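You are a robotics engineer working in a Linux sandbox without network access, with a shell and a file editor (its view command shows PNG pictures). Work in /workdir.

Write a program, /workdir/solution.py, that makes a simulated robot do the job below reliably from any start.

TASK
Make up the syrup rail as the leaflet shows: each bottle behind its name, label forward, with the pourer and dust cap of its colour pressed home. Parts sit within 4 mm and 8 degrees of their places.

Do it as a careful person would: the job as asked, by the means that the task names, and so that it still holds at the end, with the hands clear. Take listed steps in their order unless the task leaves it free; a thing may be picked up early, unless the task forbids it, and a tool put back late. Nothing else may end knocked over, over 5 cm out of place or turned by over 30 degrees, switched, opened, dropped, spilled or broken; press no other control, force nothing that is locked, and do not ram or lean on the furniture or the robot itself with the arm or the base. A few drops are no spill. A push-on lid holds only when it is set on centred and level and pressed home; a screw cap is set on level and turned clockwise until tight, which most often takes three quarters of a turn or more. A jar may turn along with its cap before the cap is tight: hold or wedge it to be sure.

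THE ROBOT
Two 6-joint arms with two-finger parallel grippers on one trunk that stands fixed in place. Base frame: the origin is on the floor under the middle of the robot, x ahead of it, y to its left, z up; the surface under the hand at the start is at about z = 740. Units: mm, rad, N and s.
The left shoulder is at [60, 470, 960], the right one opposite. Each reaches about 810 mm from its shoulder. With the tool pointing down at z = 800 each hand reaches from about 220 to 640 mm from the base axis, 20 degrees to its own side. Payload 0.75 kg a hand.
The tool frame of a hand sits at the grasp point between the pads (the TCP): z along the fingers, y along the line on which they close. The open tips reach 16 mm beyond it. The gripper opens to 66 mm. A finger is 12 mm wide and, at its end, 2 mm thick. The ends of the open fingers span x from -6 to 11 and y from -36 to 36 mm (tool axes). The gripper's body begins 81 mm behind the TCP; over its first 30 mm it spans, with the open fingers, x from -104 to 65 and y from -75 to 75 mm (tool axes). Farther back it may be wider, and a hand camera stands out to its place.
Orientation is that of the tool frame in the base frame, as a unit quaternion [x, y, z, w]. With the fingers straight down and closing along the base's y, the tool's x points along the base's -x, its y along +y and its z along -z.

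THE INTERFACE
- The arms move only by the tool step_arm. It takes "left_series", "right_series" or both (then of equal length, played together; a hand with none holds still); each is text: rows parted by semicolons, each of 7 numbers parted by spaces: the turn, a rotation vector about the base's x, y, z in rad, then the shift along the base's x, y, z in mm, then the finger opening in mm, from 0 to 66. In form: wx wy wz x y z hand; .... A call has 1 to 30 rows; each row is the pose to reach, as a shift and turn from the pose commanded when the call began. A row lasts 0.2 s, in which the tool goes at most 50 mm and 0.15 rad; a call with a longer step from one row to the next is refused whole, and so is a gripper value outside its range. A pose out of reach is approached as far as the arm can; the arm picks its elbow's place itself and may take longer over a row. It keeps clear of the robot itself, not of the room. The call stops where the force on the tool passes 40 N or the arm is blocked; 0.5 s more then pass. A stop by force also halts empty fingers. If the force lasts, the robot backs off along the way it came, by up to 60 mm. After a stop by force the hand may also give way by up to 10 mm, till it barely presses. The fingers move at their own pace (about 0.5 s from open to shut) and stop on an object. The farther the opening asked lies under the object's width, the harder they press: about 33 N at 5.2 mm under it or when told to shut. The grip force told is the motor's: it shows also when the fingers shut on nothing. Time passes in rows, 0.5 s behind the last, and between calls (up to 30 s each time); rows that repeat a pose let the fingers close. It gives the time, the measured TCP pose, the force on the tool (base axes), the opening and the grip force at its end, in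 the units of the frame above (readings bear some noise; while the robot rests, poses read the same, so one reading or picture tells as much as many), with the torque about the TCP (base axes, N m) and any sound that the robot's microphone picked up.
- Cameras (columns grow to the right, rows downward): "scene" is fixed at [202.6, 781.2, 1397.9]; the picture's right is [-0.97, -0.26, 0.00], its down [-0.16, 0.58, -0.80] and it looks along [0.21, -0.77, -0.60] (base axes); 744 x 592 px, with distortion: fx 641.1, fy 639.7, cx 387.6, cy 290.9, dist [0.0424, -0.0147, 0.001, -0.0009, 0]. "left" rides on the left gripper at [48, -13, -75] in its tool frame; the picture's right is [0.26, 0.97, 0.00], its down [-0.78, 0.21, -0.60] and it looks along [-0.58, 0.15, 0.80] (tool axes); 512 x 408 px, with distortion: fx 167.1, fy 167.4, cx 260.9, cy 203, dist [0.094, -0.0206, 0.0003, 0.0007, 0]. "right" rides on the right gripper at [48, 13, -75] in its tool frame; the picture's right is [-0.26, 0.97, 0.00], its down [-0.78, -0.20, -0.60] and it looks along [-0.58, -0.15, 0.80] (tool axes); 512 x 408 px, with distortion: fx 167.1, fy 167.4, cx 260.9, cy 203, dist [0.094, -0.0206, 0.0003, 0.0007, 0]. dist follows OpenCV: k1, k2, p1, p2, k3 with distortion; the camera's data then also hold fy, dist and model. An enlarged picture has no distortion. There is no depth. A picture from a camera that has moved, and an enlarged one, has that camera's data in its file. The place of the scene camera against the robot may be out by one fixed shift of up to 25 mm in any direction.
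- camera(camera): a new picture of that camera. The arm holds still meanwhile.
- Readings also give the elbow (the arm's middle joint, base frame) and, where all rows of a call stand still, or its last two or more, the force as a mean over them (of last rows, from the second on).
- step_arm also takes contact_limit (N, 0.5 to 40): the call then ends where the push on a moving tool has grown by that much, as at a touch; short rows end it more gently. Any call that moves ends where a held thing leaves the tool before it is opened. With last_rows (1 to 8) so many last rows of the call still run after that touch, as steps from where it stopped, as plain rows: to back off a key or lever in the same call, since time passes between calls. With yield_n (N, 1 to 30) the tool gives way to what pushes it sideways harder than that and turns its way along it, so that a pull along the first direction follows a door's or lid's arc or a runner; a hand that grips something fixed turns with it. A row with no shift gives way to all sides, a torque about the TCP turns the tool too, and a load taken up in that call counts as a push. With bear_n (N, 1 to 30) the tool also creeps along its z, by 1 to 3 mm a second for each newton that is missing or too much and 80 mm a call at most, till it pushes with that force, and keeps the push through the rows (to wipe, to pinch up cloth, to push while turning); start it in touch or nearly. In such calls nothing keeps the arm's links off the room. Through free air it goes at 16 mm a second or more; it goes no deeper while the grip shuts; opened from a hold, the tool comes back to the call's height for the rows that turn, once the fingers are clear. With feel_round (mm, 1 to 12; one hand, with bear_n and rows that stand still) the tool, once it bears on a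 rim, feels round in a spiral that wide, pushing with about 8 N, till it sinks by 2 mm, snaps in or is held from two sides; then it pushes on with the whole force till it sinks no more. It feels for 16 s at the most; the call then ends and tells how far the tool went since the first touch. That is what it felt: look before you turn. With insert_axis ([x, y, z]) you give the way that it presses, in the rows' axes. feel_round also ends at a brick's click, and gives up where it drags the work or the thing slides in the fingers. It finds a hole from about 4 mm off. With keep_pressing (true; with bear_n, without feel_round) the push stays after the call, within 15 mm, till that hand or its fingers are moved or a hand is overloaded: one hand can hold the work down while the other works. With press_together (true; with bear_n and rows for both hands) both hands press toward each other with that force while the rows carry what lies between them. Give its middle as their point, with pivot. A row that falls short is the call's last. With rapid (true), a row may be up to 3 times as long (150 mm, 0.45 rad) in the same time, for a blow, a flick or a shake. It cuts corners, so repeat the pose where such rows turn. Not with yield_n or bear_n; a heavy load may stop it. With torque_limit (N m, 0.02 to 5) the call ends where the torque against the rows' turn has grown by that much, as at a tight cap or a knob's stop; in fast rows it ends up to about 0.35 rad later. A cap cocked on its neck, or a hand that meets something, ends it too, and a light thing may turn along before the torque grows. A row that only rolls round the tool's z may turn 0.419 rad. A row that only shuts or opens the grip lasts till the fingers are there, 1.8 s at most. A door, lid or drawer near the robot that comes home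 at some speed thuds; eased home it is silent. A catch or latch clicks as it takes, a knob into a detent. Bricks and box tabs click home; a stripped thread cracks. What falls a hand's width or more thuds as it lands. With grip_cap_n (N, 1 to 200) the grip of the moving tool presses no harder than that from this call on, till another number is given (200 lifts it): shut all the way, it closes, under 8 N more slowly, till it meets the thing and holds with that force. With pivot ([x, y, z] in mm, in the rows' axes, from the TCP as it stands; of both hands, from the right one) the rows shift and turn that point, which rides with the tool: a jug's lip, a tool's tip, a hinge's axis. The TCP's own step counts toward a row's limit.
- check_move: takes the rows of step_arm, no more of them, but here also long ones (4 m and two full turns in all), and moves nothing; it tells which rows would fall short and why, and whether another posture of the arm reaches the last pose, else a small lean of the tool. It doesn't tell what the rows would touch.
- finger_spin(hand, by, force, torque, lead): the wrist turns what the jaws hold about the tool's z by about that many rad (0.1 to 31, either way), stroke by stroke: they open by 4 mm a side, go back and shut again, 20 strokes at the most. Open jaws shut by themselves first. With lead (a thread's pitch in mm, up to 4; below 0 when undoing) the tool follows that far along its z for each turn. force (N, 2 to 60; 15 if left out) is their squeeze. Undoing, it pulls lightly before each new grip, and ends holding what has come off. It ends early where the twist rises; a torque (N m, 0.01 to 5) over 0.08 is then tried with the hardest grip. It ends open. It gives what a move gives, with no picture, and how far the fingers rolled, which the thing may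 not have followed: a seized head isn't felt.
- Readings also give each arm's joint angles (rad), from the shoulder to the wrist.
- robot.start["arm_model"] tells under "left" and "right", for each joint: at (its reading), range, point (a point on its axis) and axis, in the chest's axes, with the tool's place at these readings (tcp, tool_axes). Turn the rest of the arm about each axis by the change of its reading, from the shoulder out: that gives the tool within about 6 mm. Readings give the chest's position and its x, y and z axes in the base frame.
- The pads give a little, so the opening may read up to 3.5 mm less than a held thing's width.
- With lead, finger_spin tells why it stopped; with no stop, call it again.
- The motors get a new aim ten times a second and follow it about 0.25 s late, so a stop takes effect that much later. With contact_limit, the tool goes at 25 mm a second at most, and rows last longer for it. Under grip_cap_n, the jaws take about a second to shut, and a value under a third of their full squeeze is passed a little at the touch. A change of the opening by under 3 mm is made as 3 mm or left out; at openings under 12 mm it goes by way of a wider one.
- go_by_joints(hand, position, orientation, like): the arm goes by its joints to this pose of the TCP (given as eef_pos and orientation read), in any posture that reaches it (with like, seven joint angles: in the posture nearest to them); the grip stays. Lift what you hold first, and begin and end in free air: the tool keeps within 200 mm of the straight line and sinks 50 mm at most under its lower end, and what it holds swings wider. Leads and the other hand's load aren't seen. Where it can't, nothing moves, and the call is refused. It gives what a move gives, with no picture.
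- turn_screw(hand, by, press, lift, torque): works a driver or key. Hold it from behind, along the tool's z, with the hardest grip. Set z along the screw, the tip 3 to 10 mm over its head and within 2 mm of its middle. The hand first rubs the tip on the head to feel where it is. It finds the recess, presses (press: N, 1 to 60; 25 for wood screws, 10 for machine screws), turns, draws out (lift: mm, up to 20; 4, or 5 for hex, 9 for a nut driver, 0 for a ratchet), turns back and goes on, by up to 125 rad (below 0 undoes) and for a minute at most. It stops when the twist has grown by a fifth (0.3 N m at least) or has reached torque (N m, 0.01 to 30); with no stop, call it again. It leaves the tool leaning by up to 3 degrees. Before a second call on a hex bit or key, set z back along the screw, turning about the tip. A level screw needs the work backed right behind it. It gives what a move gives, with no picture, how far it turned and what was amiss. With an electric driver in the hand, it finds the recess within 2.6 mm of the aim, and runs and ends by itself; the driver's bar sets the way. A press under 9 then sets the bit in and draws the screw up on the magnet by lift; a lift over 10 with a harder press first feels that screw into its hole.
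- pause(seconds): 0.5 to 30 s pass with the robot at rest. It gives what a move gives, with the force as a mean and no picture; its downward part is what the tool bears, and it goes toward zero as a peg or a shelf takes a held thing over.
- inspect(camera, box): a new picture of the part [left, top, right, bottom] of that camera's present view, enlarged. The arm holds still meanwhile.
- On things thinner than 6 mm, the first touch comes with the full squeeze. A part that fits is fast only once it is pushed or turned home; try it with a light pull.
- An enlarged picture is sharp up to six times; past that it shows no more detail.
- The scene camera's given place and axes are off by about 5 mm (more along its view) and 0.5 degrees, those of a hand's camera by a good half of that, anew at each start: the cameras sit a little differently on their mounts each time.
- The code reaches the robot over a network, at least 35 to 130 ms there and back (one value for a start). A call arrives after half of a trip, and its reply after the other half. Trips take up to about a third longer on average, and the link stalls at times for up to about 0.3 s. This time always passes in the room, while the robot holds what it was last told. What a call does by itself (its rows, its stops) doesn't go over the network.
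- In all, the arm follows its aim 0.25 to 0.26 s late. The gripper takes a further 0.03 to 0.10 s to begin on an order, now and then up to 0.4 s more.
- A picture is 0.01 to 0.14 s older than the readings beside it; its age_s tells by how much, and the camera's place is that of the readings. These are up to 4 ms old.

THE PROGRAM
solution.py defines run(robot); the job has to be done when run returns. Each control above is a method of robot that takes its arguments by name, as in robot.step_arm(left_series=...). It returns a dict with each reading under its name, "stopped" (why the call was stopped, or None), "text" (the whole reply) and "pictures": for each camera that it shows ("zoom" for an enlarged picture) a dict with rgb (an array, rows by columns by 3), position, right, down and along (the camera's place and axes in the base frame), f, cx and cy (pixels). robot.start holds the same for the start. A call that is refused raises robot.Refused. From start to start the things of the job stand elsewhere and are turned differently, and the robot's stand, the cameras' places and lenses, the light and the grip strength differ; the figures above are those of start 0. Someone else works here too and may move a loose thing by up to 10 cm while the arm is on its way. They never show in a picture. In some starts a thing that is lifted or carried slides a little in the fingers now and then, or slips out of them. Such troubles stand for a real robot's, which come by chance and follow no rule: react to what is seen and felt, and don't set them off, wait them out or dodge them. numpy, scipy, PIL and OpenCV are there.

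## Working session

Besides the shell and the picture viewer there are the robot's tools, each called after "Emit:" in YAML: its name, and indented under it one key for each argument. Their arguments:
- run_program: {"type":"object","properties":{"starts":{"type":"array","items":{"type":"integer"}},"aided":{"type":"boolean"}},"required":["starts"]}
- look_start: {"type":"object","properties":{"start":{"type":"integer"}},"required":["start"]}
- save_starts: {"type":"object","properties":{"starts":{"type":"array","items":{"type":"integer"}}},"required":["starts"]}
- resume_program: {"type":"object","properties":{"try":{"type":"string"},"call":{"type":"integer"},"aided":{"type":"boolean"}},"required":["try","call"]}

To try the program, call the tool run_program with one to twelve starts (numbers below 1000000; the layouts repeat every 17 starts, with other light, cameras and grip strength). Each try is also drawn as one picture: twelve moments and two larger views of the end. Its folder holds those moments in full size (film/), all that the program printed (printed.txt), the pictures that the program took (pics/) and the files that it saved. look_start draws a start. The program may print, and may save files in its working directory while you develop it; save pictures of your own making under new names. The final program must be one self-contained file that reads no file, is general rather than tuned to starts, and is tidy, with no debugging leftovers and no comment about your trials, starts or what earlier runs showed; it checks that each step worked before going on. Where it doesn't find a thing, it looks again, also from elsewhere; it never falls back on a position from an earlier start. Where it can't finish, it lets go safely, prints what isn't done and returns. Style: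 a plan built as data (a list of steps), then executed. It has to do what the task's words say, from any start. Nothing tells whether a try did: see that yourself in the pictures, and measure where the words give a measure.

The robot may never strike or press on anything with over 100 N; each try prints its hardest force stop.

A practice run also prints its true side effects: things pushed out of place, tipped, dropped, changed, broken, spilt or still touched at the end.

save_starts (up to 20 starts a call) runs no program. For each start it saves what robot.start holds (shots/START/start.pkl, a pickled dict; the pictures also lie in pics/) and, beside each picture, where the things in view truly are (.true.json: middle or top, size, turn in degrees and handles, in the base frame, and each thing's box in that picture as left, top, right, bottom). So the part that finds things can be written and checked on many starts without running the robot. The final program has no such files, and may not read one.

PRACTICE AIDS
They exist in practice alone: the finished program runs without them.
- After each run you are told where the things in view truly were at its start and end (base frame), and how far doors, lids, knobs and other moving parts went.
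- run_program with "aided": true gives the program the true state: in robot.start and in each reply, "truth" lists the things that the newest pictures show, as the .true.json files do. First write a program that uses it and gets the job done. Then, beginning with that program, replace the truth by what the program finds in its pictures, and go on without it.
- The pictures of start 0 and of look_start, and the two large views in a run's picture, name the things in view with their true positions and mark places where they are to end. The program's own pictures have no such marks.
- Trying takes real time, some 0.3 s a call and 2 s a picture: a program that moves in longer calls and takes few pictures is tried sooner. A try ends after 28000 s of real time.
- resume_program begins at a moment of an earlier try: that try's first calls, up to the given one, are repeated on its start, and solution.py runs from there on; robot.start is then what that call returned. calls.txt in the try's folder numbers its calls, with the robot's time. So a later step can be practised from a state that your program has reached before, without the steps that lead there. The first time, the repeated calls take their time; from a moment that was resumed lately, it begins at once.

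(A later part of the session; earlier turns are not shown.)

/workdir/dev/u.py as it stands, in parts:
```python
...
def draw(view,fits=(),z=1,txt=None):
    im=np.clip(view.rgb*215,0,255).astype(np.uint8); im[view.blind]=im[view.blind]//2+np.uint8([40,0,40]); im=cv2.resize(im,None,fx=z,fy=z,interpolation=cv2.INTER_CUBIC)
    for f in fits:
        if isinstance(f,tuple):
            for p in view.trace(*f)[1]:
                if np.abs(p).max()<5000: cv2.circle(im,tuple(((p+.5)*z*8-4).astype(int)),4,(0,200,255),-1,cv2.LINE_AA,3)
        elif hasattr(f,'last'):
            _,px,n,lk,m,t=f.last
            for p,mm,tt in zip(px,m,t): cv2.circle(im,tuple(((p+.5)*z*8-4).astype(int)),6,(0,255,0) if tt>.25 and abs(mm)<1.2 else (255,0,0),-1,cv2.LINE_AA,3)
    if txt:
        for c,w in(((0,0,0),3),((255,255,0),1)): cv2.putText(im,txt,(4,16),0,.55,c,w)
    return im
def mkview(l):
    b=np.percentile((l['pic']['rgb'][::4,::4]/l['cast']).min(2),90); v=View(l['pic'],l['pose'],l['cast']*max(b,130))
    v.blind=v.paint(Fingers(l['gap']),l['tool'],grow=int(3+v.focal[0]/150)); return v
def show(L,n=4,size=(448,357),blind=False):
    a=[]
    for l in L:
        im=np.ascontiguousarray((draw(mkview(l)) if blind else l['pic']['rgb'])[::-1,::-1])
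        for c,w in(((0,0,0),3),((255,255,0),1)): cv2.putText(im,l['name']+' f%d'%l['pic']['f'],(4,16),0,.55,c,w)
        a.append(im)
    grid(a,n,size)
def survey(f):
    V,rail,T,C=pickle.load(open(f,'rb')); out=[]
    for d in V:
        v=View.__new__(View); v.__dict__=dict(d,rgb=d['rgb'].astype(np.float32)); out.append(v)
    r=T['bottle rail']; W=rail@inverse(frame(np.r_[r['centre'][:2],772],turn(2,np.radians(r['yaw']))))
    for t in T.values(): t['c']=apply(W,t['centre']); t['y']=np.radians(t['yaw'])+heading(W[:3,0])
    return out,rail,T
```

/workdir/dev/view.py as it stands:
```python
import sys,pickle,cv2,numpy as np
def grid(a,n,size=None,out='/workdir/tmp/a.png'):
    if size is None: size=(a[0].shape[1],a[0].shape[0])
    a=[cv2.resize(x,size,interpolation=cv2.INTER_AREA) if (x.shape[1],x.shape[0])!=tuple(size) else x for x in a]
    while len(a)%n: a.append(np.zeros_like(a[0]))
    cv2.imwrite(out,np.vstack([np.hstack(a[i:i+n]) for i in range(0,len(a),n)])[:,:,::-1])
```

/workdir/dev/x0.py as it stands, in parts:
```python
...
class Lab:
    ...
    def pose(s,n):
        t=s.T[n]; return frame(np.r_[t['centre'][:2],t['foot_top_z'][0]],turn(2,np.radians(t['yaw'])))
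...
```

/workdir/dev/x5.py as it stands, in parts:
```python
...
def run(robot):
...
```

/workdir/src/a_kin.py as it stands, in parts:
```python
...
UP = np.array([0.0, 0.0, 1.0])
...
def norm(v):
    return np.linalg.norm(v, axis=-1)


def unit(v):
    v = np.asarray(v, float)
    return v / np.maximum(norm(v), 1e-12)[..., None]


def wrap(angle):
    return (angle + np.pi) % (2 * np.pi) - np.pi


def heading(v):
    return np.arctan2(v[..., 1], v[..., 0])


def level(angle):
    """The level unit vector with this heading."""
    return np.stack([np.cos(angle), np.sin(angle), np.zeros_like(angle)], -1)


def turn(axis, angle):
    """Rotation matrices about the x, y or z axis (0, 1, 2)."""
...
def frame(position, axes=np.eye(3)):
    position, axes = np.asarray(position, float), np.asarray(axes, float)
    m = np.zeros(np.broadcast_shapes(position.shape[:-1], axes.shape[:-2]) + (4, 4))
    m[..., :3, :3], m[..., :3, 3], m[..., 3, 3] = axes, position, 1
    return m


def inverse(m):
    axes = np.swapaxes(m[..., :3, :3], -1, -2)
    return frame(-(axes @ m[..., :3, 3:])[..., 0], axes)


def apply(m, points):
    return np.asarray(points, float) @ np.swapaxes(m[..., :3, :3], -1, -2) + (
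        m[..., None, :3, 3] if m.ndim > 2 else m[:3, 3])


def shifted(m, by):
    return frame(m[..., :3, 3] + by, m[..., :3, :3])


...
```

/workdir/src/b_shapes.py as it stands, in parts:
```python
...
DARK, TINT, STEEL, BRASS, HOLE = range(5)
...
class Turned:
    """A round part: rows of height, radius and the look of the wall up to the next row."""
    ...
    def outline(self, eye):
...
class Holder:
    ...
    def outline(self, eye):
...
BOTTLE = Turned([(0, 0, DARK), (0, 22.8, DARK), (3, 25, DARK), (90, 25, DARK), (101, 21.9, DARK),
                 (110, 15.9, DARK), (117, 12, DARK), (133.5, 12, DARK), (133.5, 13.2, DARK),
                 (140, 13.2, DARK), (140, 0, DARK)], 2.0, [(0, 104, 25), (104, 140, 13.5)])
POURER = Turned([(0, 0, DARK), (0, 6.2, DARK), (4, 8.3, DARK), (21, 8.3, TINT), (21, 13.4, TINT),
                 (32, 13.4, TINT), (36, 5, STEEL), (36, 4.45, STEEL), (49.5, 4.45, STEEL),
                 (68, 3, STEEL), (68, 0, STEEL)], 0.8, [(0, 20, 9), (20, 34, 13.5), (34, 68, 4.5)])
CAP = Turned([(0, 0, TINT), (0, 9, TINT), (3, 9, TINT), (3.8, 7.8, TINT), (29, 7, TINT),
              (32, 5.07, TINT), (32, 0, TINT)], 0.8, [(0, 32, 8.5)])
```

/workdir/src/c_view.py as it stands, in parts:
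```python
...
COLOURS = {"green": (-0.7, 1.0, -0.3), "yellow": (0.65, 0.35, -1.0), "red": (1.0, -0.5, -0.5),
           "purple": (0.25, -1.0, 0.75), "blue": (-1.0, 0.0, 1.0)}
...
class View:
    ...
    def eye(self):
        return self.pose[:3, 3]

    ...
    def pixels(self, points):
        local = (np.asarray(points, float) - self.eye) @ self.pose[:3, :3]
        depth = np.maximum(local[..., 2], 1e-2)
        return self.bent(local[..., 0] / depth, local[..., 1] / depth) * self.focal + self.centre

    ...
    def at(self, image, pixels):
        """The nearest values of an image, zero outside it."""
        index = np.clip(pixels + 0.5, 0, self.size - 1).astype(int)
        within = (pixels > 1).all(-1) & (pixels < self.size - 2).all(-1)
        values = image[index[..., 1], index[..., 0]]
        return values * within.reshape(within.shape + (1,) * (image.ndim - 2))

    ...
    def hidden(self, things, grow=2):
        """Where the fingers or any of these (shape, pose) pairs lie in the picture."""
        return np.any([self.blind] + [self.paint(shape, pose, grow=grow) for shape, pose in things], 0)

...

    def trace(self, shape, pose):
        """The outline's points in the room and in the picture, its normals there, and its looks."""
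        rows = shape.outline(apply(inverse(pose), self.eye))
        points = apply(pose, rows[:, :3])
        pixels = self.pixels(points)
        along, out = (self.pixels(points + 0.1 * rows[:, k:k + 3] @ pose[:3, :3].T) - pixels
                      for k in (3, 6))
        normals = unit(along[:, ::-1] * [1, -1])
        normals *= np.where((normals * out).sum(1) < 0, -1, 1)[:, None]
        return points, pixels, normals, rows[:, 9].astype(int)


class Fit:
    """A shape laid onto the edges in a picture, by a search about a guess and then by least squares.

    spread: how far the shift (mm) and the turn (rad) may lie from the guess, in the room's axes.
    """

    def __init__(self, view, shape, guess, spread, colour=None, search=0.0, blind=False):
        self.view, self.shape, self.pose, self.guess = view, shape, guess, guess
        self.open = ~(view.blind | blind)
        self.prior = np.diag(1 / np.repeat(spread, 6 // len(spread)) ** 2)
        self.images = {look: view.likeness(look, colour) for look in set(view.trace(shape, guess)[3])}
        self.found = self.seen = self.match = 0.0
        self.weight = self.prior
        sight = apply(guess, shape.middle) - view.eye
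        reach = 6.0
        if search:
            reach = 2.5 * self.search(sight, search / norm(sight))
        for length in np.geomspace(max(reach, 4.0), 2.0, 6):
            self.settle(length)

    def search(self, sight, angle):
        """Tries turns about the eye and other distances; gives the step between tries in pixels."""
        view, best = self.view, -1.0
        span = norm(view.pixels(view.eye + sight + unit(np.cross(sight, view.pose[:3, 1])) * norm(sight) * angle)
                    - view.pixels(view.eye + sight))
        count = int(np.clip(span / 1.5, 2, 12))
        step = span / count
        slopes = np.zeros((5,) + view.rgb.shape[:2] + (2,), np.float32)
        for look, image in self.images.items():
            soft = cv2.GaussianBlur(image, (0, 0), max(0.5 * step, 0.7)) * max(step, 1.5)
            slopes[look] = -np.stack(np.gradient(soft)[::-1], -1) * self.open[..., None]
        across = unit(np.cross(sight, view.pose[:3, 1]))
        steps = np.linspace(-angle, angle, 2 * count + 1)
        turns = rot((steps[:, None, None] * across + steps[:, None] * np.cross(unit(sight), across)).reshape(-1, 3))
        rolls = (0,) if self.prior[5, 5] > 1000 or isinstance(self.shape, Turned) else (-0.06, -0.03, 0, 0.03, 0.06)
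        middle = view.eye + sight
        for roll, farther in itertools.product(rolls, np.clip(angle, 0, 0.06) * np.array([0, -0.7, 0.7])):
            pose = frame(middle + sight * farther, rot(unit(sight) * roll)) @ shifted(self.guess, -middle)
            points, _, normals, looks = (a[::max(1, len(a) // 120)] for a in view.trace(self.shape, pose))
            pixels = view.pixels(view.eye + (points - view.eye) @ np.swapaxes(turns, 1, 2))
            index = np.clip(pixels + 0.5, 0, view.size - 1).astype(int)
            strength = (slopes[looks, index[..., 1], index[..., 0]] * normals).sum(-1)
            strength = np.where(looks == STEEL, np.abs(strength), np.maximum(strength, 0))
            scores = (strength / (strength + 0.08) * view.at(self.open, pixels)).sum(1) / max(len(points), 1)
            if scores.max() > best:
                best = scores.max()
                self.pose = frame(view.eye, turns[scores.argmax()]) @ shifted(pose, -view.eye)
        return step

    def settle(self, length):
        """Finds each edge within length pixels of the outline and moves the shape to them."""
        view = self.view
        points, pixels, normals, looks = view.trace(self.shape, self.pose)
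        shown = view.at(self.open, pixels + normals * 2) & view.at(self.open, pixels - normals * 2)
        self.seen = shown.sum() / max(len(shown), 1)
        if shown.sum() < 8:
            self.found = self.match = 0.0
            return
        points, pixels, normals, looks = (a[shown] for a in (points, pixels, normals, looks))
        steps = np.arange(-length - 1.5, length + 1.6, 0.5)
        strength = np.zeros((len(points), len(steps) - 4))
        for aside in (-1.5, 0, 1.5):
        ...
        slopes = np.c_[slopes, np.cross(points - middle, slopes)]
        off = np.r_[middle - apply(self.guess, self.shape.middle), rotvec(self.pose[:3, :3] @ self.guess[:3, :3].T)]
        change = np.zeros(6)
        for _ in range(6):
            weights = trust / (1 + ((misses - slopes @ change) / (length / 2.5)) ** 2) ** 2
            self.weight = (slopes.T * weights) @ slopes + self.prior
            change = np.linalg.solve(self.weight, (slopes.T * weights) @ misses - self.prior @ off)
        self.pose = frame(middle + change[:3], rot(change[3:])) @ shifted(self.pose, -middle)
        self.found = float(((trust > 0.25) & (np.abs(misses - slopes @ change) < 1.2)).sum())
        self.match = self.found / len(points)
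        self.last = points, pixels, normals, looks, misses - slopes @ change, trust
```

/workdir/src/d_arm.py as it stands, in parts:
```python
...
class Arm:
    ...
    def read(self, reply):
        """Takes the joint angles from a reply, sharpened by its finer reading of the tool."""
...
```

View /workdir/tmp/a.png

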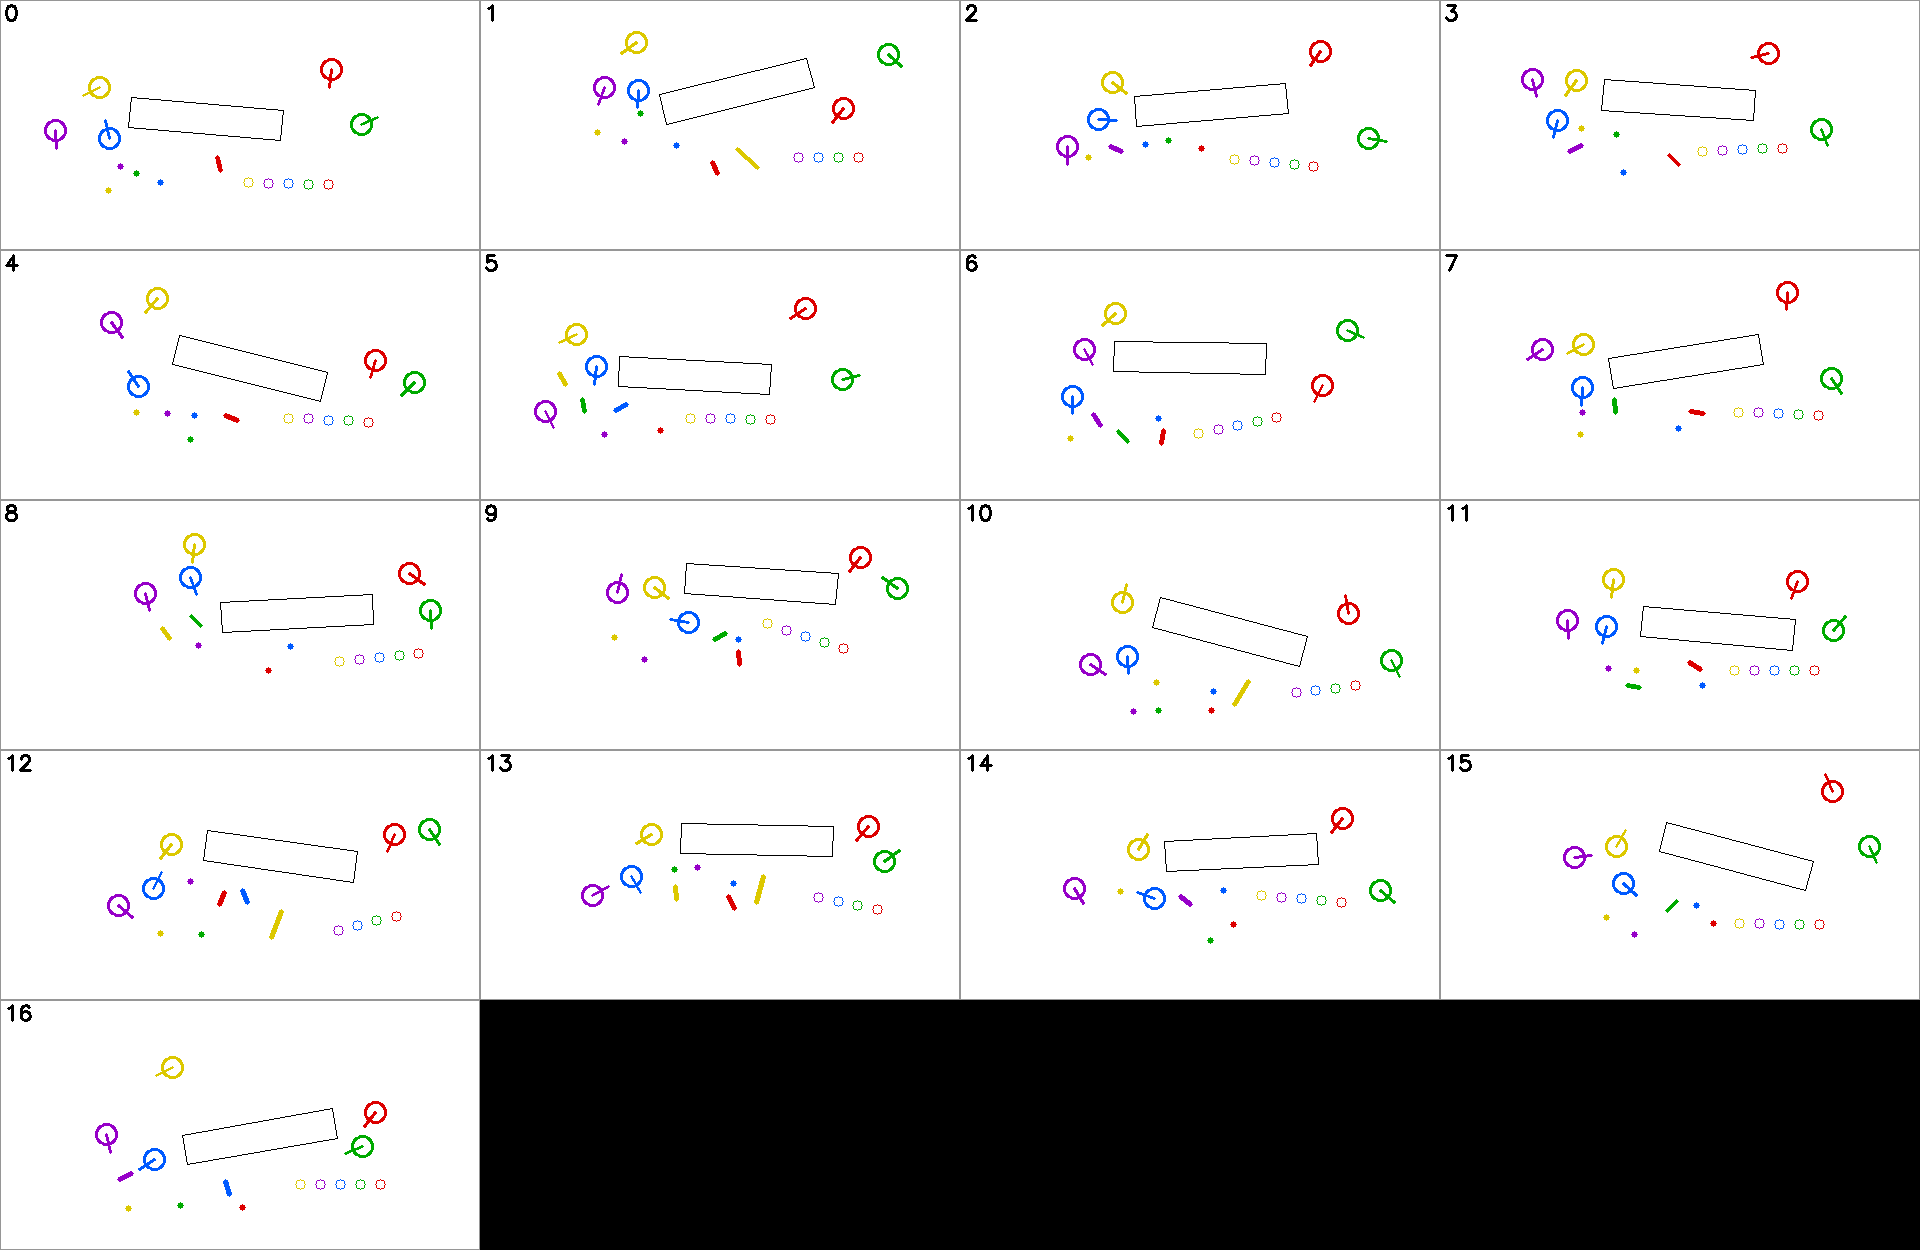

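```bash
cd /workdir && cat > tmp/m.py <<'E'
exec(open('/workdir/dev/u.py').read())
import warnings; warnings.simplefilter('ignore')
ims=[]
for s in (1,3,8,10,12,15):
    V,rail,T=survey(f'runs/017_start{s}/survey.pkl')
    F=np.stack(np.meshgrid(np.arange(180,960,3.),np.arange(-750,750,3.),[740.],indexing='ij'),-1)[:,:,0]
    S=[]
    for v in V:
        px=v.pixels(F); c=v.at(v.rgb,px); ok=v.at(~v.hidden([]),px); c[~ok]=np.nan; S.append(c)
    M=np.nan_to_num(np.nanmedian(S,0)); ims.append(np.ascontiguousarray(np.clip(M*215,0,255).astype(np.uint8)[::-1,::-1]))
    print(s,len(V),[(n,t['c'].round(),round(np.degrees(t['y']))) for n,t in T.items() if n.split()[0] not in COLOURS and 'bottle' not in n])
grid(ims,3)
E
python3 tmp/m.py
```

```text
1 22 []
3 22 [('pourer block', array([ 432., -161.,  749.]), -89)]
8 19 []
10 22 [('pourer block', array([ 326., -294.,  749.]), -84)]
12 19 [('pourer block', array([ 362., -292.,  749.]), -76)]
15 19 [('pourer block', array([ 373., -251.,  749.]), -91), ('water globe', array([552., 668., 795.]), -90)]
```

View /workdir/tmp/a.png

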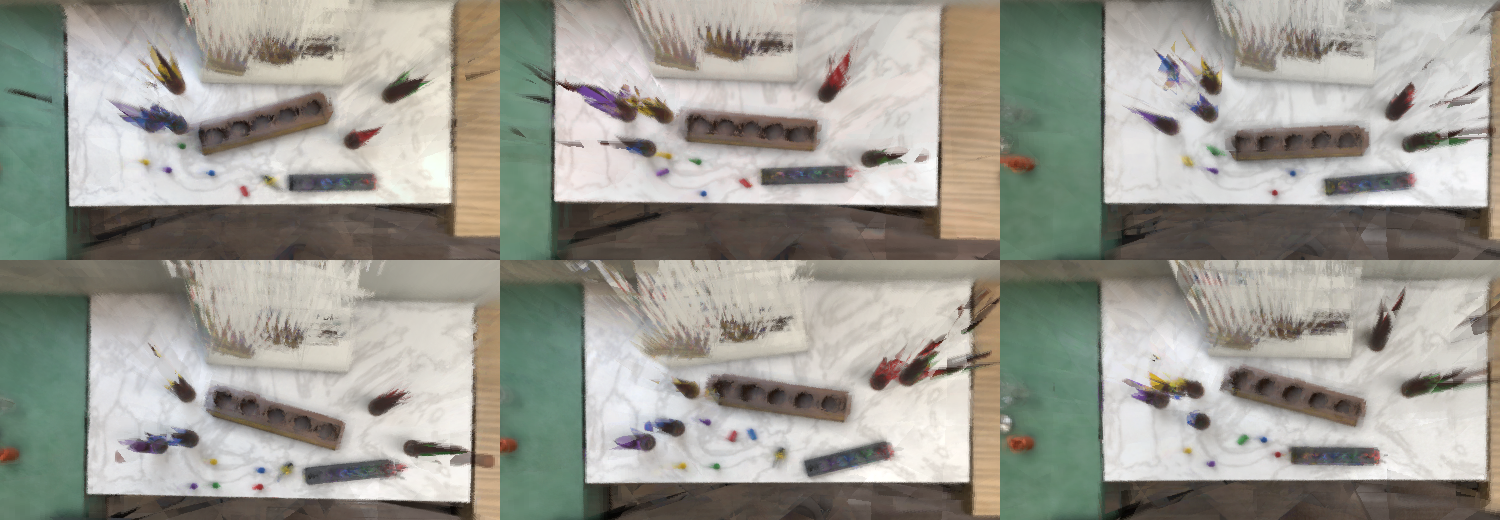

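```bash
cd /workdir && cat > tmp/m.py <<'E'
exec(open('/workdir/dev/u.py').read())
import os
for f in sorted(glob.glob('runs/01*/log.pkl')):
    L=pickle.load(open(f,'rb')); print(f,[(i,l['name'],int(l['pic']['f'])) for i,l in enumerate(L) if l['name']!='cal'])
E
python3 tmp/m.py
```

```text
Traceback (most recent call last):
  File "/workdir/tmp/m.py", line 4, in <module>
    L=pickle.load(open(f,'rb')); print(f,[(i,l['name'],int(l['pic']['f'])) for i,l in enumerate(L) if l['name']!='cal'])
                                                                                                      ~^^^^^^^^
TypeError: tuple indices must be integers or slices, not str
```

```bash
cd /workdir && cat > tmp/m.py <<'E'
exec(open('/workdir/dev/u.py').read())
for f in sorted(glob.glob('runs/01[1-6]*/log.pkl')):
    L=pickle.load(open(f,'rb'))
    try: print(f,[(i,l['name'],int(l['pic']['f'])) for i,l in enumerate(L) if l['name']!='cal'])
    except Exception as e: print(f,'old')
E
python3 tmp/m.py
```

```text
runs/011_start0/log.pkl old
runs/011_start16/log.pkl old
runs/011_start4/log.pkl old
runs/012_start0/log.pkl [(7, 'pre', 449), (8, 'at', 300), (9, 'held', 308), (10, 'carried', 308), (11, 'rail', 167), (12, 'above', 167), (13, 'placed', 452), (21, 'pre', 687), (22, 'at', 450), (23, 'held', 444), (24, 'held2', 447)]
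runs/013_start0/log.pkl []
runs/014_start0/log.pkl [(7, 'pre', 454), (8, 'held', 307), (9, 'rail', 167), (10, 'pre', 752), (11, 'held', 431), (12, 'held', 434), (13, 'aim', 474), (14, 'aim', 469), (15, 'F10', 423), (16, 'F20', 425), (17, 'F30', 429), (18, 'done', 506), (19, 'pre', 1055), (20, 'held', 1077)]
runs/015_start0/log.pkl [(7, 'pre', 459), (8, 'held', 311), (9, 'rail', 167), (10, 'pre', 793), (11, 'held', 442), (12, 'held', 439), (13, 'aim', 533), (14, 'aim', 512), (15, 'F20', 433), (16, 'done', 545), (17, 'pre', 1014), (18, 'held', 896), (19, 'held', 889), (20, 'aim', 758), (21, 'aim', 693), (22, 'F6', 480), (23, 'F12', 414), (24, 'F20', 414), (25, 'done', 617)]
runs/016_start0/log.pkl []
```

```bash
cd /workdir && cat > tmp/m.py <<'E'
exec(open('/workdir/dev/u.py').read())
L=pickle.load(open('runs/015_start0/log.pkl','rb')); L2=pickle.load(open('runs/012_start0/log.pkl','rb'))
show([L[i] for i in (10,11,12,13,15,16,17,18,20,22,24,25)],4,(480,383))
E
python3 tmp/m.py
```

```text
(no output)
```

View /workdir/tmp/a.png

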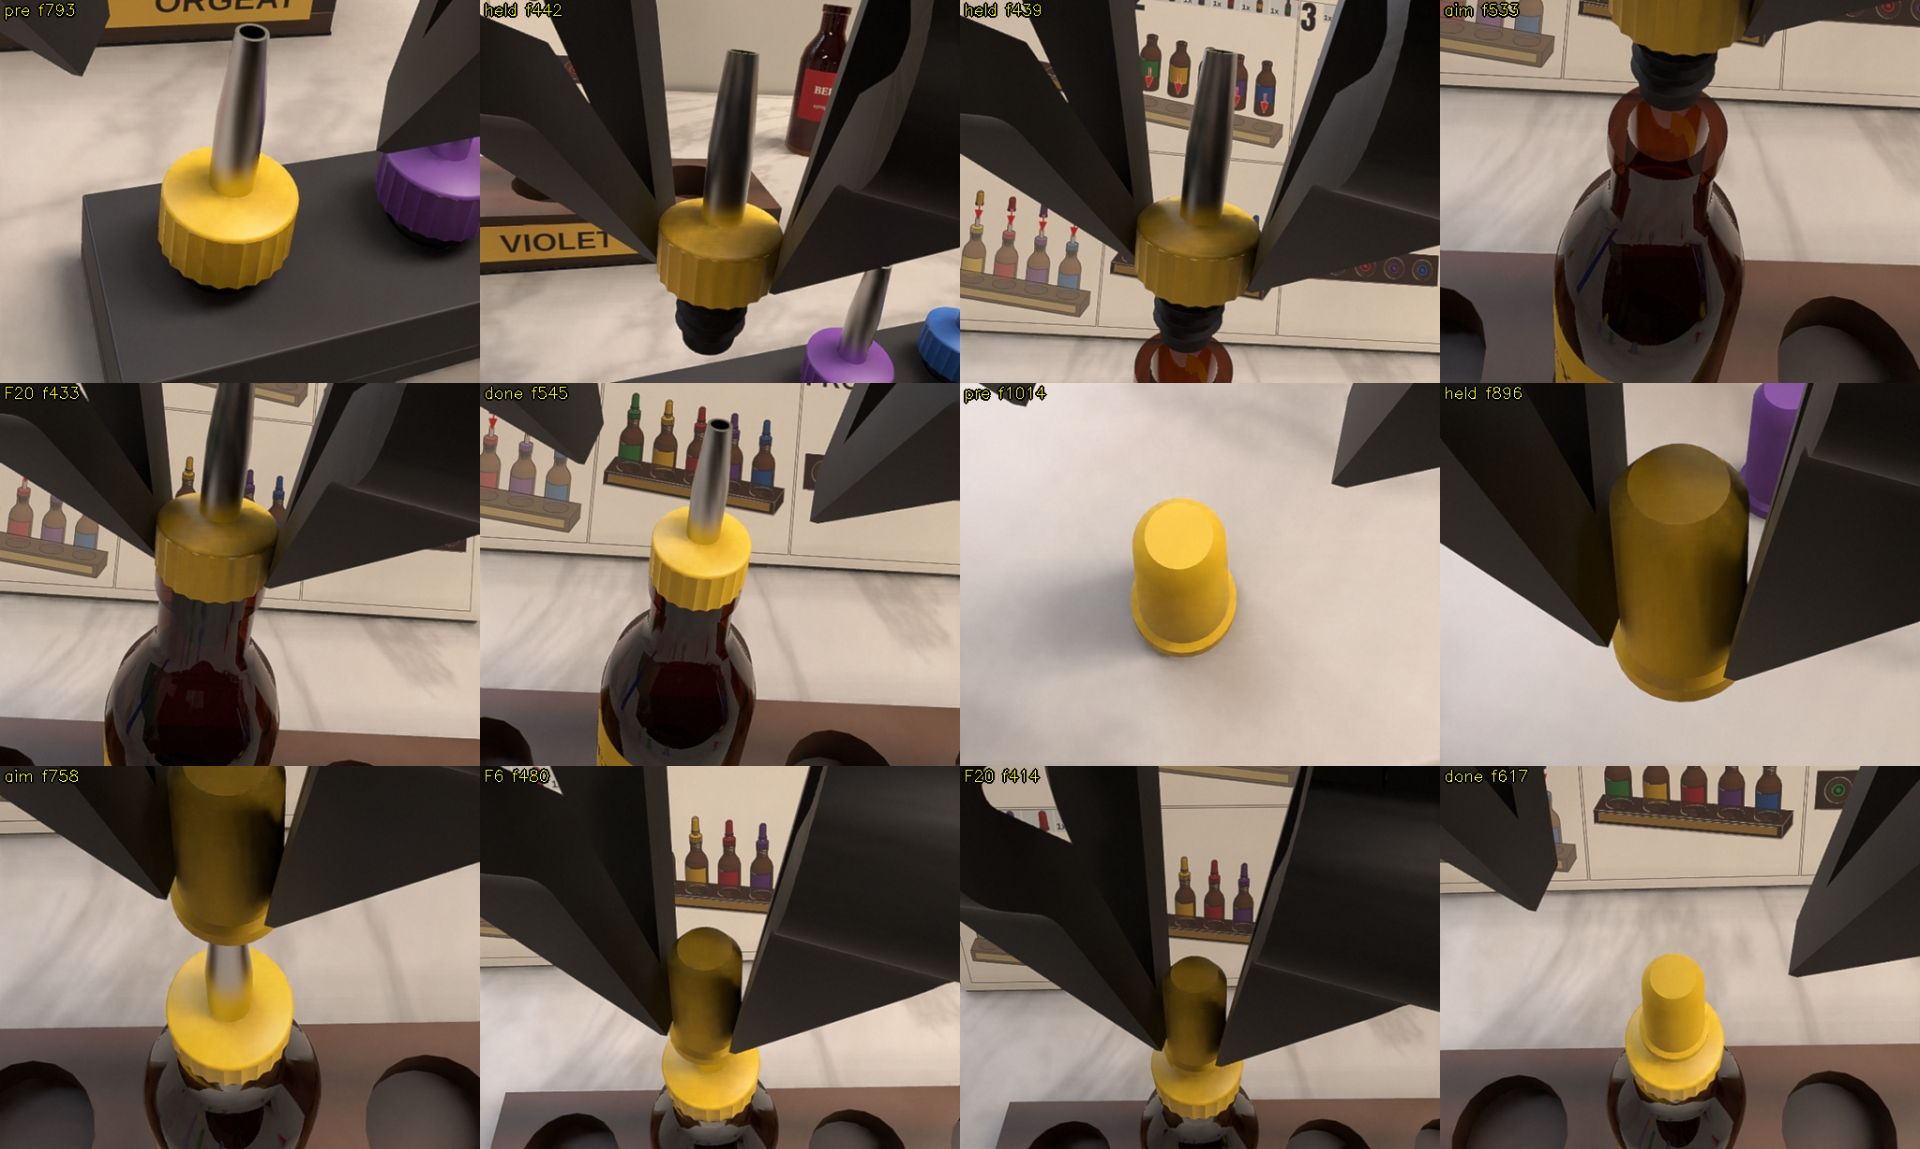

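```bash
cd /workdir && cat > tmp/m.py <<'E'
exec(open('/workdir/dev/u.py').read())
L=pickle.load(open('runs/015_start0/log.pkl','rb')); L2=pickle.load(open('runs/012_start0/log.pkl','rb')); L3=pickle.load(open('runs/014_start0/log.pkl','rb'))
def mk(p): 
    a,b,c,d,e,f,g,h,i,j=p
    return Turned([(0,0,DARK),(0,a,DARK),(b,c,DARK),(j,c,TINT),(j,d,TINT),(e,d,TINT),(f,5,STEEL),(f,g,STEEL),(h,g,STEEL),(68,i,STEEL),(68,0,STEEL)],.8,[])
p0=np.array([6.2,4,8.3,13.3,32,36,4.45,49.5,3,20.])
D=[]
for l,held in [(L[10],0),(L[11],1),(L[12],1),(L[16],2),(L2[21],0),(L2[23],1),(L2[24],1),(L3[10],0),(L3[11],1),(L3[12],1),(L3[18],2)]:
    v=mkview(l); t=l['truth']['yellow pourer']
    g=frame(l['tool'][:3,3]-UP*34) if held==1 else frame(np.r_[t['centre'][:2],t['foot_top_z'][0]])
    f=Fit(v,mk(p0),g,(8,.05 if held==1 else .02),'yellow',search=12); D.append([v,f.pose,held,g]); print(held,round(f.match,2),f.pose[:3,3]-g[:3,3])
def cost(p,upd=False):
    s=mk(p); c=0
    for d in D:
        f=Fit(d[0],s,d[1],(8,.05),'yellow'); _,px,n,lk,m,t=f.last; c+=(t*np.minimum(m*m,2)).sum()/t.sum()
        if upd: d[1]=f.pose; d[4:]=[f]
    return c
p=p0.copy(); c=cost(p,True); print(c)
for st in (1,.5,.3):
    for k in range(9):
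        for sg in (1,-1):
            while True:
                q=p.copy(); q[k]+=sg*st*[.3,1,.3,.2,.5,1,.15,1.5,.15][k]; c2=cost(q)
                if c2<c-.003: p,c=q,c2
                else: break
    c=cost(p,True); print(p,c)
for d in D: print(d[2],round(d[4].match,2),d[1][:3,3]-d[3][:3,3])
grid([np.ascontiguousarray(draw(d[0],[d[4]])[::-1,::-1]) for d in D[:8]],4,(480,383))
E
time python3 tmp/m.py
```

```text
0 0.71 [2.73 1.09 2.79]
1 0.79 [-0.04 -0.15 -0.46]
1 0.76 [-0.8   0.18 -0.44]
2 0.79 [2.25 3.21 1.1 ]
0 0.74 [ 2.01 -3.39  1.23]
1 0.78 [-1.52 -0.11  3.19]
1 0.76 [-1.16  0.38  2.96]
0 0.73 [1.58 1.4  3.06]
1 0.86 [ 0.23 -0.13 -2.25]
1 0.84 [-1.29  0.17 -9.13]
2 0.77 [1.61 3.59 1.16]
3.884856571181442
[ 6.2   4.    8.3  13.3  31.   36.    4.45 49.5   3.   20.  ] 3.4035408915271677
[ 6.2   4.    8.45 13.4  30.75 36.    4.53 49.5   3.   20.  ] 3.06919006974901
[ 6.2   4.    8.45 13.4  31.2  36.    4.53 49.5   3.   20.  ] 2.934148265361732
0 0.75 [3.34 0.91 3.37]
1 0.7 [ 0.05 -0.18 -0.6 ]
1 0.8 [ 1.33 -0.21 -0.48]
2 0.8 [2.78 3.1  1.77]
0 0.76 [ 3.24 -2.91  1.58]
1 0.8 [-1.44 -0.06  3.12]
1 0.77 [-1.15  0.4   2.95]
0 0.74 [2.96 0.81 3.37]
1 0.77 [ 0.22 -0.15 -2.28]
1 0.84 [ 0.37 -0.21 -9.05]
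2 0.78 [2.03 3.47 1.94]
real	0m33.110s
user	0m33.065s
sys	0m0.232s
```

View /workdir/tmp/a.png

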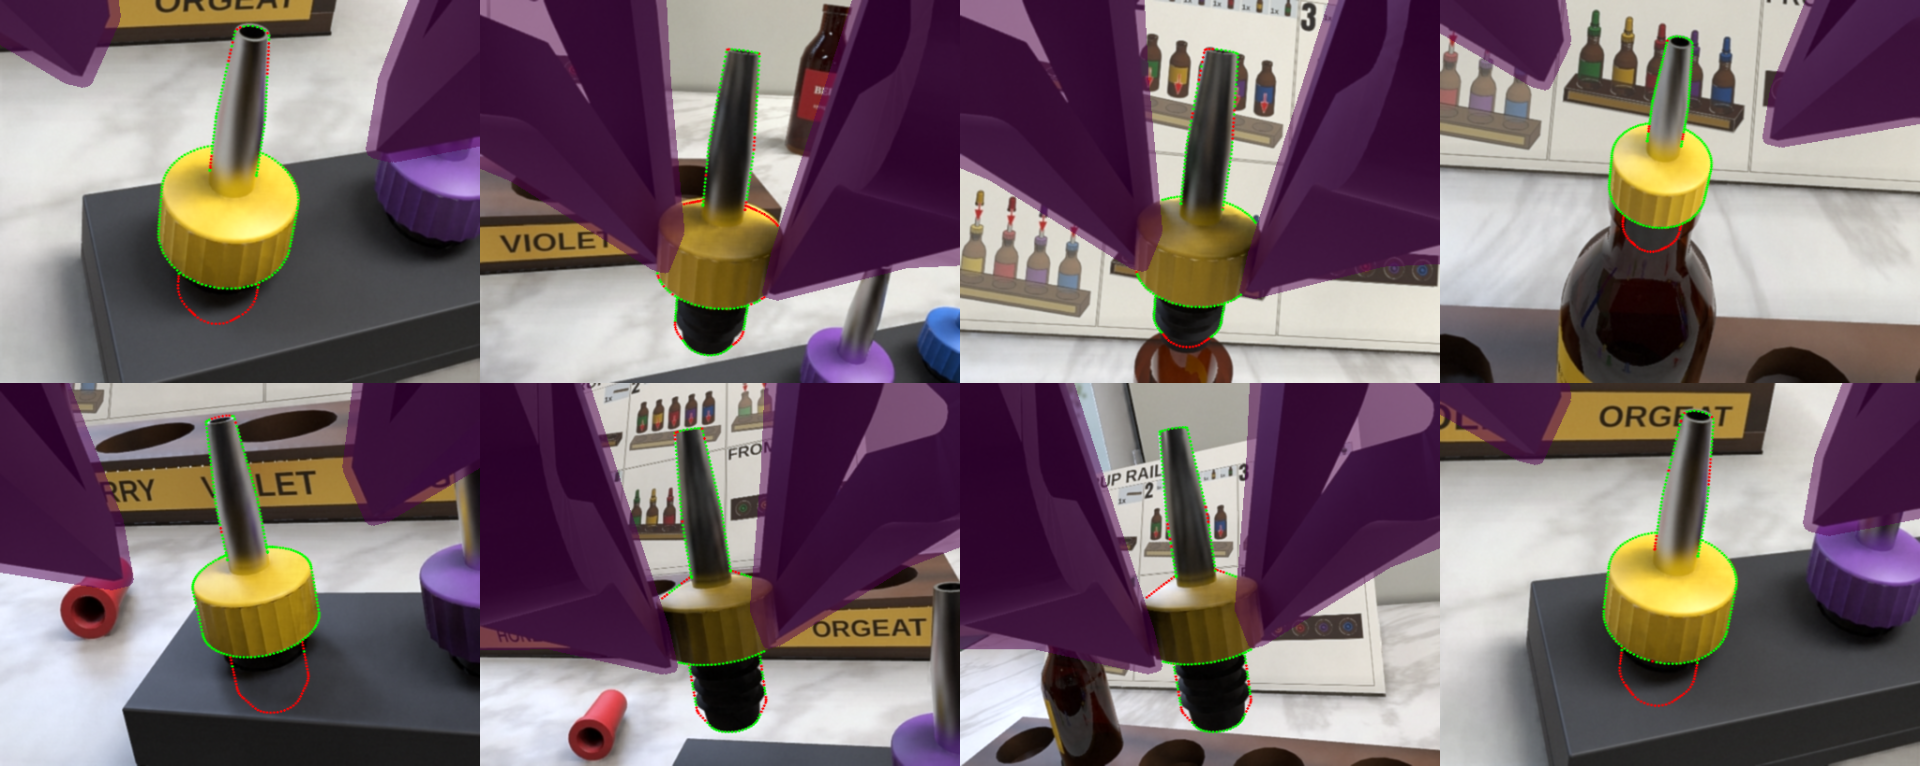

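```bash
cd /workdir && python3 - <<'E'
import re
s=open('src/c_view.py').read()
s=s.replace('''    def trace(self, shape, pose):
        """The outline's points in the room and in the picture, its normals there, and its looks."""
        rows = shape.outline(apply(inverse(pose), self.eye))
''','''    def trace(self, shape, pose, sunk=-np.inf):
        """The outline above the height sunk: points in the room and in the picture, normals and looks."""
        rows = shape.outline(apply(inverse(pose), self.eye))
        rows = rows[rows[:, 2] > sunk]
''')
s=s.replace('''    spread: how far the shift (mm) and the turn (rad) may lie from the guess, in the room's axes.
    """

    def __init__(self, view, shape, guess, spread, colour=None, search=0.0, blind=False):
        self.view, self.shape, self.pose, self.guess = view, shape, guess, guess
        self.open = ~(view.blind | blind)
        self.prior = np.diag(1 / np.repeat(spread, 6 // len(spread)) ** 2)
''','''    spread: how far the shift (mm) and the turn (rad) may lie from the guess, along the given axes.
    """

    def __init__(self, view, shape, guess, spread, colour=None, search=0.0, blind=False, sunk=-np.inf, axes=np.eye(3)):
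        self.view, self.shape, self.pose, self.guess, self.sunk = view, shape, guess, guess, sunk
        self.open = ~(view.blind | blind)
        axes = np.kron(np.eye(2), axes)
        self.prior = axes / np.repeat(spread, 6 // len(spread)) ** 2 @ axes.T
''')
s=s.replace("view.trace(self.shape, pose))","view.trace(self.shape, pose, self.sunk))").replace("view.trace(self.shape, self.pose)\n","view.trace(self.shape, self.pose, self.sunk)\n")
open('src/c_view.py','w').write(s)
E
cat > tmp/m.py <<'E'
exec(open('/workdir/dev/u.py').read())
L=pickle.load(open('runs/015_start0/log.pkl','rb')); L2=pickle.load(open('runs/012_start0/log.pkl','rb')); L3=pickle.load(open('runs/014_start0/log.pkl','rb'))
def mk(p): 
    a,b,c,d,e,f,g,h,i,j,k=p
    return Turned([(0,0,DARK),(0,a,DARK),(b-1.5,k,DARK),(b,c,DARK),(j,c,TINT),(j,d,TINT),(e,d,TINT),(f,5,STEEL),(f,g,STEEL),(h,g,STEEL),(68,i,STEEL),(68,0,STEEL)],.8,[])
p0=np.array([6.2,6.5,8.4,13.35,31.2,34,4.5,49.5,3,20.,7.2])
D=[]
for l,held in [(L[10],0),(L[11],1),(L[12],1),(L[16],2),(L2[21],0),(L2[23],1),(L2[24],1),(L3[10],0),(L3[11],1),(L3[12],1),(L3[18],2)]:
    v=mkview(l); t=l['truth']['yellow pourer']
    g=frame(l['tool'][:3,3]-UP*34) if held==1 else frame(np.r_[t['centre'][:2],t['foot_top_z'][0]])
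    f=Fit(v,mk(p0),g,(8,.05 if held==1 else .02),'yellow',search=12,sunk=-1 if held==1 else 19.5); D.append([v,f.pose,held,g]); print(held,round(f.match,2),f.pose[:3,3]-g[:3,3])
def cost(p,upd=False):
    s=mk(p); c=0
    for d in D:
        f=Fit(d[0],s,d[1],(8,.05),'yellow',sunk=-1 if d[2]==1 else 19.4); _,px,n,lk,m,t=f.last; c+=(t*np.minimum(m*m,2)).sum()/t.sum()
        if upd: d[1]=f.pose; d[4:]=[f]
    return c
p=p0.copy(); c=cost(p,True); print(c)
for st in (1,.5,.7,.3):
    for k in range(11):
        for sg in (1,-1):
            while True:
                q=p.copy(); q[k]+=sg*st*[.3,1,.3,.2,.5,1,.15,1.5,.15,.4,.3][k]; c2=cost(q)
                if c2<c-.003: p,c=q,c2
                else: break
    c=cost(p,True); print(p,c)
for d in D: print(d[2],round(d[4].match,2),d[1][:3,3]-d[3][:3,3])
E
time python3 tmp/m.py
```

```text
0 0.9 [2.99 1.09 3.7 ]
1 0.77 [-0.04 -0.14 -0.57]
1 0.67 [-1.2   0.18 -0.19]
2 0.96 [2.47 3.16 2.03]
0 0.93 [ 2.45 -3.21  1.91]
1 0.78 [-1.66 -0.16  3.27]
1 0.78 [-1.22  0.36  2.97]
0 0.85 [1.69 1.39 3.98]
1 0.82 [ 0.17 -0.11 -2.28]
1 0.74 [-1.01  0.07 -8.39]
2 0.94 [1.61 3.56 2.23]
3.1116760278695743
[ 5.9   6.5   8.4  13.35 31.2  34.    4.5  49.5   3.   20.    7.5 ] 2.977757288217188
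[ 5.75  6.5   8.4  13.35 31.2  34.    4.5  50.25  3.   20.    7.5 ] 2.9392670854704392
[ 5.96  6.5   8.4  13.35 31.2  33.3   4.5  50.25  3.   20.28  7.5 ] 2.879992641156449
[ 5.96  6.5   8.4  13.41 31.35 33.3   4.5  50.25  3.   20.28  7.5 ] 2.841830291244131
0 0.9 [3.16 1.   3.28]
1 0.79 [-0.32 -0.02 -0.58]
1 0.71 [-1.19  0.17 -0.51]
2 0.96 [2.5  3.17 1.74]
0 0.96 [ 3.69 -2.74  1.32]
1 0.81 [-1.65 -0.14  3.06]
1 0.82 [-1.35  0.35  2.88]
0 0.92 [2.72 0.93 3.32]
1 0.82 [-0.09 -0.02 -2.29]
1 0.79 [ 0.13 -0.17 -9.06]
2 0.94 [1.75 3.53 1.92]
real	0m50.349s
user	0m50.336s
sys	0m0.180s
```

```bash
cd /workdir && python3 - <<'E'
s=open('src/b_shapes.py').read()
i=s.index('POURER = Turned'); j=s.index('CAP = Turned')
s=s[:i]+'''POURER = Turned([(0, 0, DARK), (0, 6, DARK), (5, 7.5, DARK), (6.5, 8.4, DARK), (20, 8.4, TINT), (20, 13.35, TINT),
                 (31.2, 13.35, TINT), (34, 5, STEEL), (34, 4.5, STEEL), (50, 4.5, STEEL), (68, 3, STEEL),
                 (68, 0, STEEL)], 0.8, [(0, 20, 9), (20, 34, 13.5), (34, 68, 4.5)])
'''+s[j:]
open('src/b_shapes.py','w').write(s)
s=open('src/c_view.py').read()
s=s.replace('''        reach = 6.0
        if search:
            reach = 2.5 * self.search(sight, search / norm(sight))
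        for length in np.geomspace(max(reach, 4.0), 2.0, 6):
''','''        self.slack = max(1.2, 0.25 * view.focal[0] / norm(sight))
        reach = 2.5 * self.search(sight, search / norm(sight)) if search else 0.0
        for length in np.geomspace(max(reach, 4 * self.slack), 1.6 * self.slack, 6):
''').replace("(np.abs(misses - slopes @ change) < 1.2)","(np.abs(misses - slopes @ change) < self.slack)")
open('src/c_view.py','w').write(s)
E
sed -i 's/abs(mm)<1.2/abs(mm)<f.slack/' dev/u.py
cat > tmp/m.py <<'E'
exec(open('/workdir/dev/u.py').read())
N={'mint':'green','honey':'yellow','berry':'red','violet':'purple','orgeat':'blue'}
D={}
for s in (1,3,8,10,12,15):
    V,rail,T=survey(f'runs/017_start{s}/survey.pkl')
    B={n:frame(np.r_[t['c'][:2],740],turn(2,t['y']-np.pi/2)) for n,t in T.items() if n.split()[0] in N}
    for n,P in B.items():
        for v in V:
            if norm(v.eye-P[:3,3])>450: continue
            hid=v.hidden([(BOTTLE,Q) for m,Q in B.items() if m!=n and norm(Q[:3,3]-v.eye)<norm(P[:3,3]-v.eye)])
            f=Fit(v,BOTTLE,P,(8,8,2,.01,.01,.01),search=10,blind=hid)
            if f.match<.6 or f.seen<.6: continue
            for key,angs in ((N[n.split()[0]],np.arange(-55,56,10)),('glass '+n.split()[0],np.arange(85,276,10))):
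                e=level(np.radians(angs)); pts=apply(f.pose,(e[:,None]*25+UP*np.array([43,58,75,80])[:,None]).reshape(-1,3)); nr=np.repeat(e,4,0)@f.pose[:3,:3].T
                px=v.pixels(pts); ok=v.at(~hid,px)&((nr*unit(v.eye-pts)).sum(1)>.35); D.setdefault(key,[]).append(v.at(v.rgb,px)[ok])
    for n,t in T.items():
        w=n.split()[0]
        if w in COLOURS:
            for v in V:
                p=t['c']+(UP*-6 if 'pourer' in n and t['tilt']<45 else 0)
                if norm(v.eye-p)>400 or (t['tilt']>45 and 'pourer' in n): continue
                px=v.pixels(p+np.random.uniform(-6,6,(60,3))); ok=v.at(~v.hidden([(BOTTLE,Q) for Q in B.values()]),px); c=v.at(v.rgb,px)[ok]
                if len(c)>50: k=np.argsort(-c@np.array(COLOURS[w]))[:8]; D.setdefault(n.split()[-1]+' '+w,[]).append(c[k])
for k in sorted(D):
    c=np.vstack(D[k]); ch=np.c_[c[:,0]-(c[:,1]+c[:,2])/2,(c[:,1]-c[:,2])*.866]; m=np.median(ch,0); a=np.degrees(heading(m)+wrap(heading(ch)-heading(m)))
    print(f'{k:14s}',len(c),np.median(c,0),'hue',np.percentile(a,[5,50,95]).round(),'chroma',np.percentile(norm(ch),[5,25,50,95,99]),'sat',np.percentile(norm(ch)/c.max(1),[5,50,95]))
E
time python3 tmp/m.py
```

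```text
blue           333 [0.21 0.35 0.56] hue [-144. -141. -137.] chroma [0.2  0.26 0.31 0.44 0.48] sat [0.43 0.56 0.61]
cap blue       232 [0.39 0.64 1.04] hue [-143. -142. -141.] chroma [0.47 0.53 0.55 0.68 0.7 ] sat [0.5  0.56 0.61]
cap green      176 [0.45 0.83 0.5 ] hue [122. 126. 130.] chroma [0.29 0.33 0.36 0.41 0.42] sat [0.37 0.43 0.52]
cap purple     112 [0.68 0.49 0.91] hue [-95. -91. -85.] chroma [0.33 0.35 0.38 0.41 0.42] sat [0.38 0.42 0.46]
cap red        176 [1.02 0.36 0.38] hue [-3. -2. -1.] chroma [0.53 0.58 0.64 0.72 0.76] sat [0.6  0.64 0.7 ]
cap yellow     144 [1.13 0.99 0.38] hue [45. 49. 54.] chroma [0.54 0.63 0.69 0.84 0.85] sat [0.55 0.59 0.7 ]
glass berry    378 [0.28 0.23 0.22] hue [ 4. 14. 30.] chroma [0.03 0.04 0.05 0.09 0.15] sat [0.08 0.18 0.33]
glass honey    511 [0.28 0.22 0.21] hue [-9.  5. 15.] chroma [0.02 0.04 0.07 0.15 0.18] sat [0.05 0.25 0.7 ]
glass mint     131 [0.33 0.29 0.27] hue [ 6. 16. 32.] chroma [0.03 0.04 0.05 0.11 0.17] sat [0.07 0.14 0.28]
glass orgeat   191 [0.3  0.25 0.24] hue [-19.   7.  22.] chroma [0.02 0.03 0.05 0.17 0.22] sat [0.05 0.18 0.45]
glass violet   63 [0.32 0.27 0.27] hue [-57.   1.  11.] chroma [0.02 0.03 0.04 0.13 0.15] sat [0.04 0.12 0.45]
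green          134 [0.28 0.49 0.27] hue [108. 117. 125.] chroma [0.17 0.19 0.21 0.26 0.27] sat [0.33 0.43 0.52]
pourer blue    192 [0.39 0.63 1.03] hue [-142. -141. -140.] chroma [0.47 0.51 0.54 0.61 0.62] sat [0.48 0.54 0.57]
pourer green   144 [0.46 0.8  0.49] hue [123. 125. 128.] chroma [0.3  0.32 0.34 0.39 0.41] sat [0.38 0.42 0.46]
pourer purple  240 [0.67 0.46 0.88] hue [-93. -90. -85.] chroma [0.31 0.33 0.36 0.41 0.42] sat [0.37 0.41 0.44]
pourer red     104 [0.99 0.4  0.42] hue [-3. -2. -1.] chroma [0.51 0.56 0.57 0.68 0.7 ] sat [0.52 0.59 0.63]
pourer yellow  112 [1.13 0.96 0.35] hue [46. 48. 49.] chroma [0.64 0.67 0.7  0.78 0.79] sat [0.57 0.62 0.68]
purple         256 [0.43 0.29 0.54] hue [-90. -85. -75.] chroma [0.14 0.18 0.21 0.28 0.32] sat [0.33 0.4  0.45]
red            371 [0.62 0.19 0.19] hue [-2. -0.  1.] chroma [0.35 0.4  0.43 0.56 0.65] sat [0.58 0.71 0.73]
yellow         289 [0.74 0.59 0.18] hue [42. 46. 48.] chroma [0.35 0.43 0.5  0.66 0.76] sat [0.59 0.68 0.72]
real	7m16.634s
user	7m10.397s
sys	0m5.930s
```

```bash
cd /workdir && uptime && cat > tmp/m.py <<'E'
exec(open('/workdir/dev/u.py').read())
import cProfile,pstats
V,rail,T=survey('runs/017_start1/survey.pkl')
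t=T['honey bottle']; P=frame(np.r_[t['c'][:2],740])
def go():
    for v in V[:6]:
        hid=v.hidden([(BOTTLE,shifted(P,[0,60*k,0])) for k in (1,2,3)])
        f=Fit(v,BOTTLE,P,(8,8,2,.01,.01,.01),search=10,blind=hid)
cProfile.run('go()','tmp/prof'); pstats.Stats('tmp/prof').sort_stats('tottime').print_stats(8)
E
time python3 tmp/m.py | tail -20
```

```text
 22:16:52 up  2:06,  0 users,  load average: 0.00, 0.05, 0.17
Mon Dec 28 22:16:53 2026    tmp/prof

         232009 function calls in 0.354 seconds

   Ordered by: internal time
   List reduced from 189 to 8 due to restriction <8>

   ncalls  tottime  percall  cumtime  percall filename:lineno(function)
     4649    0.072    0.000    0.072    0.000 {method 'reduce' of 'numpy.ufunc' objects}
       60    0.021    0.000    0.170    0.003 /workdir/src/b_shapes.py:46(outline)
        6    0.020    0.003    0.121    0.020 /workdir/src/c_view.py:119(search)
       36    0.012    0.000    0.143    0.004 /workdir/src/c_view.py:148(settle)
       60    0.012    0.000    0.025    0.000 /workdir/src/b_shapes.py:64(hides)


real	0m1.003s
user	0m0.977s
sys	0m0.112s
```

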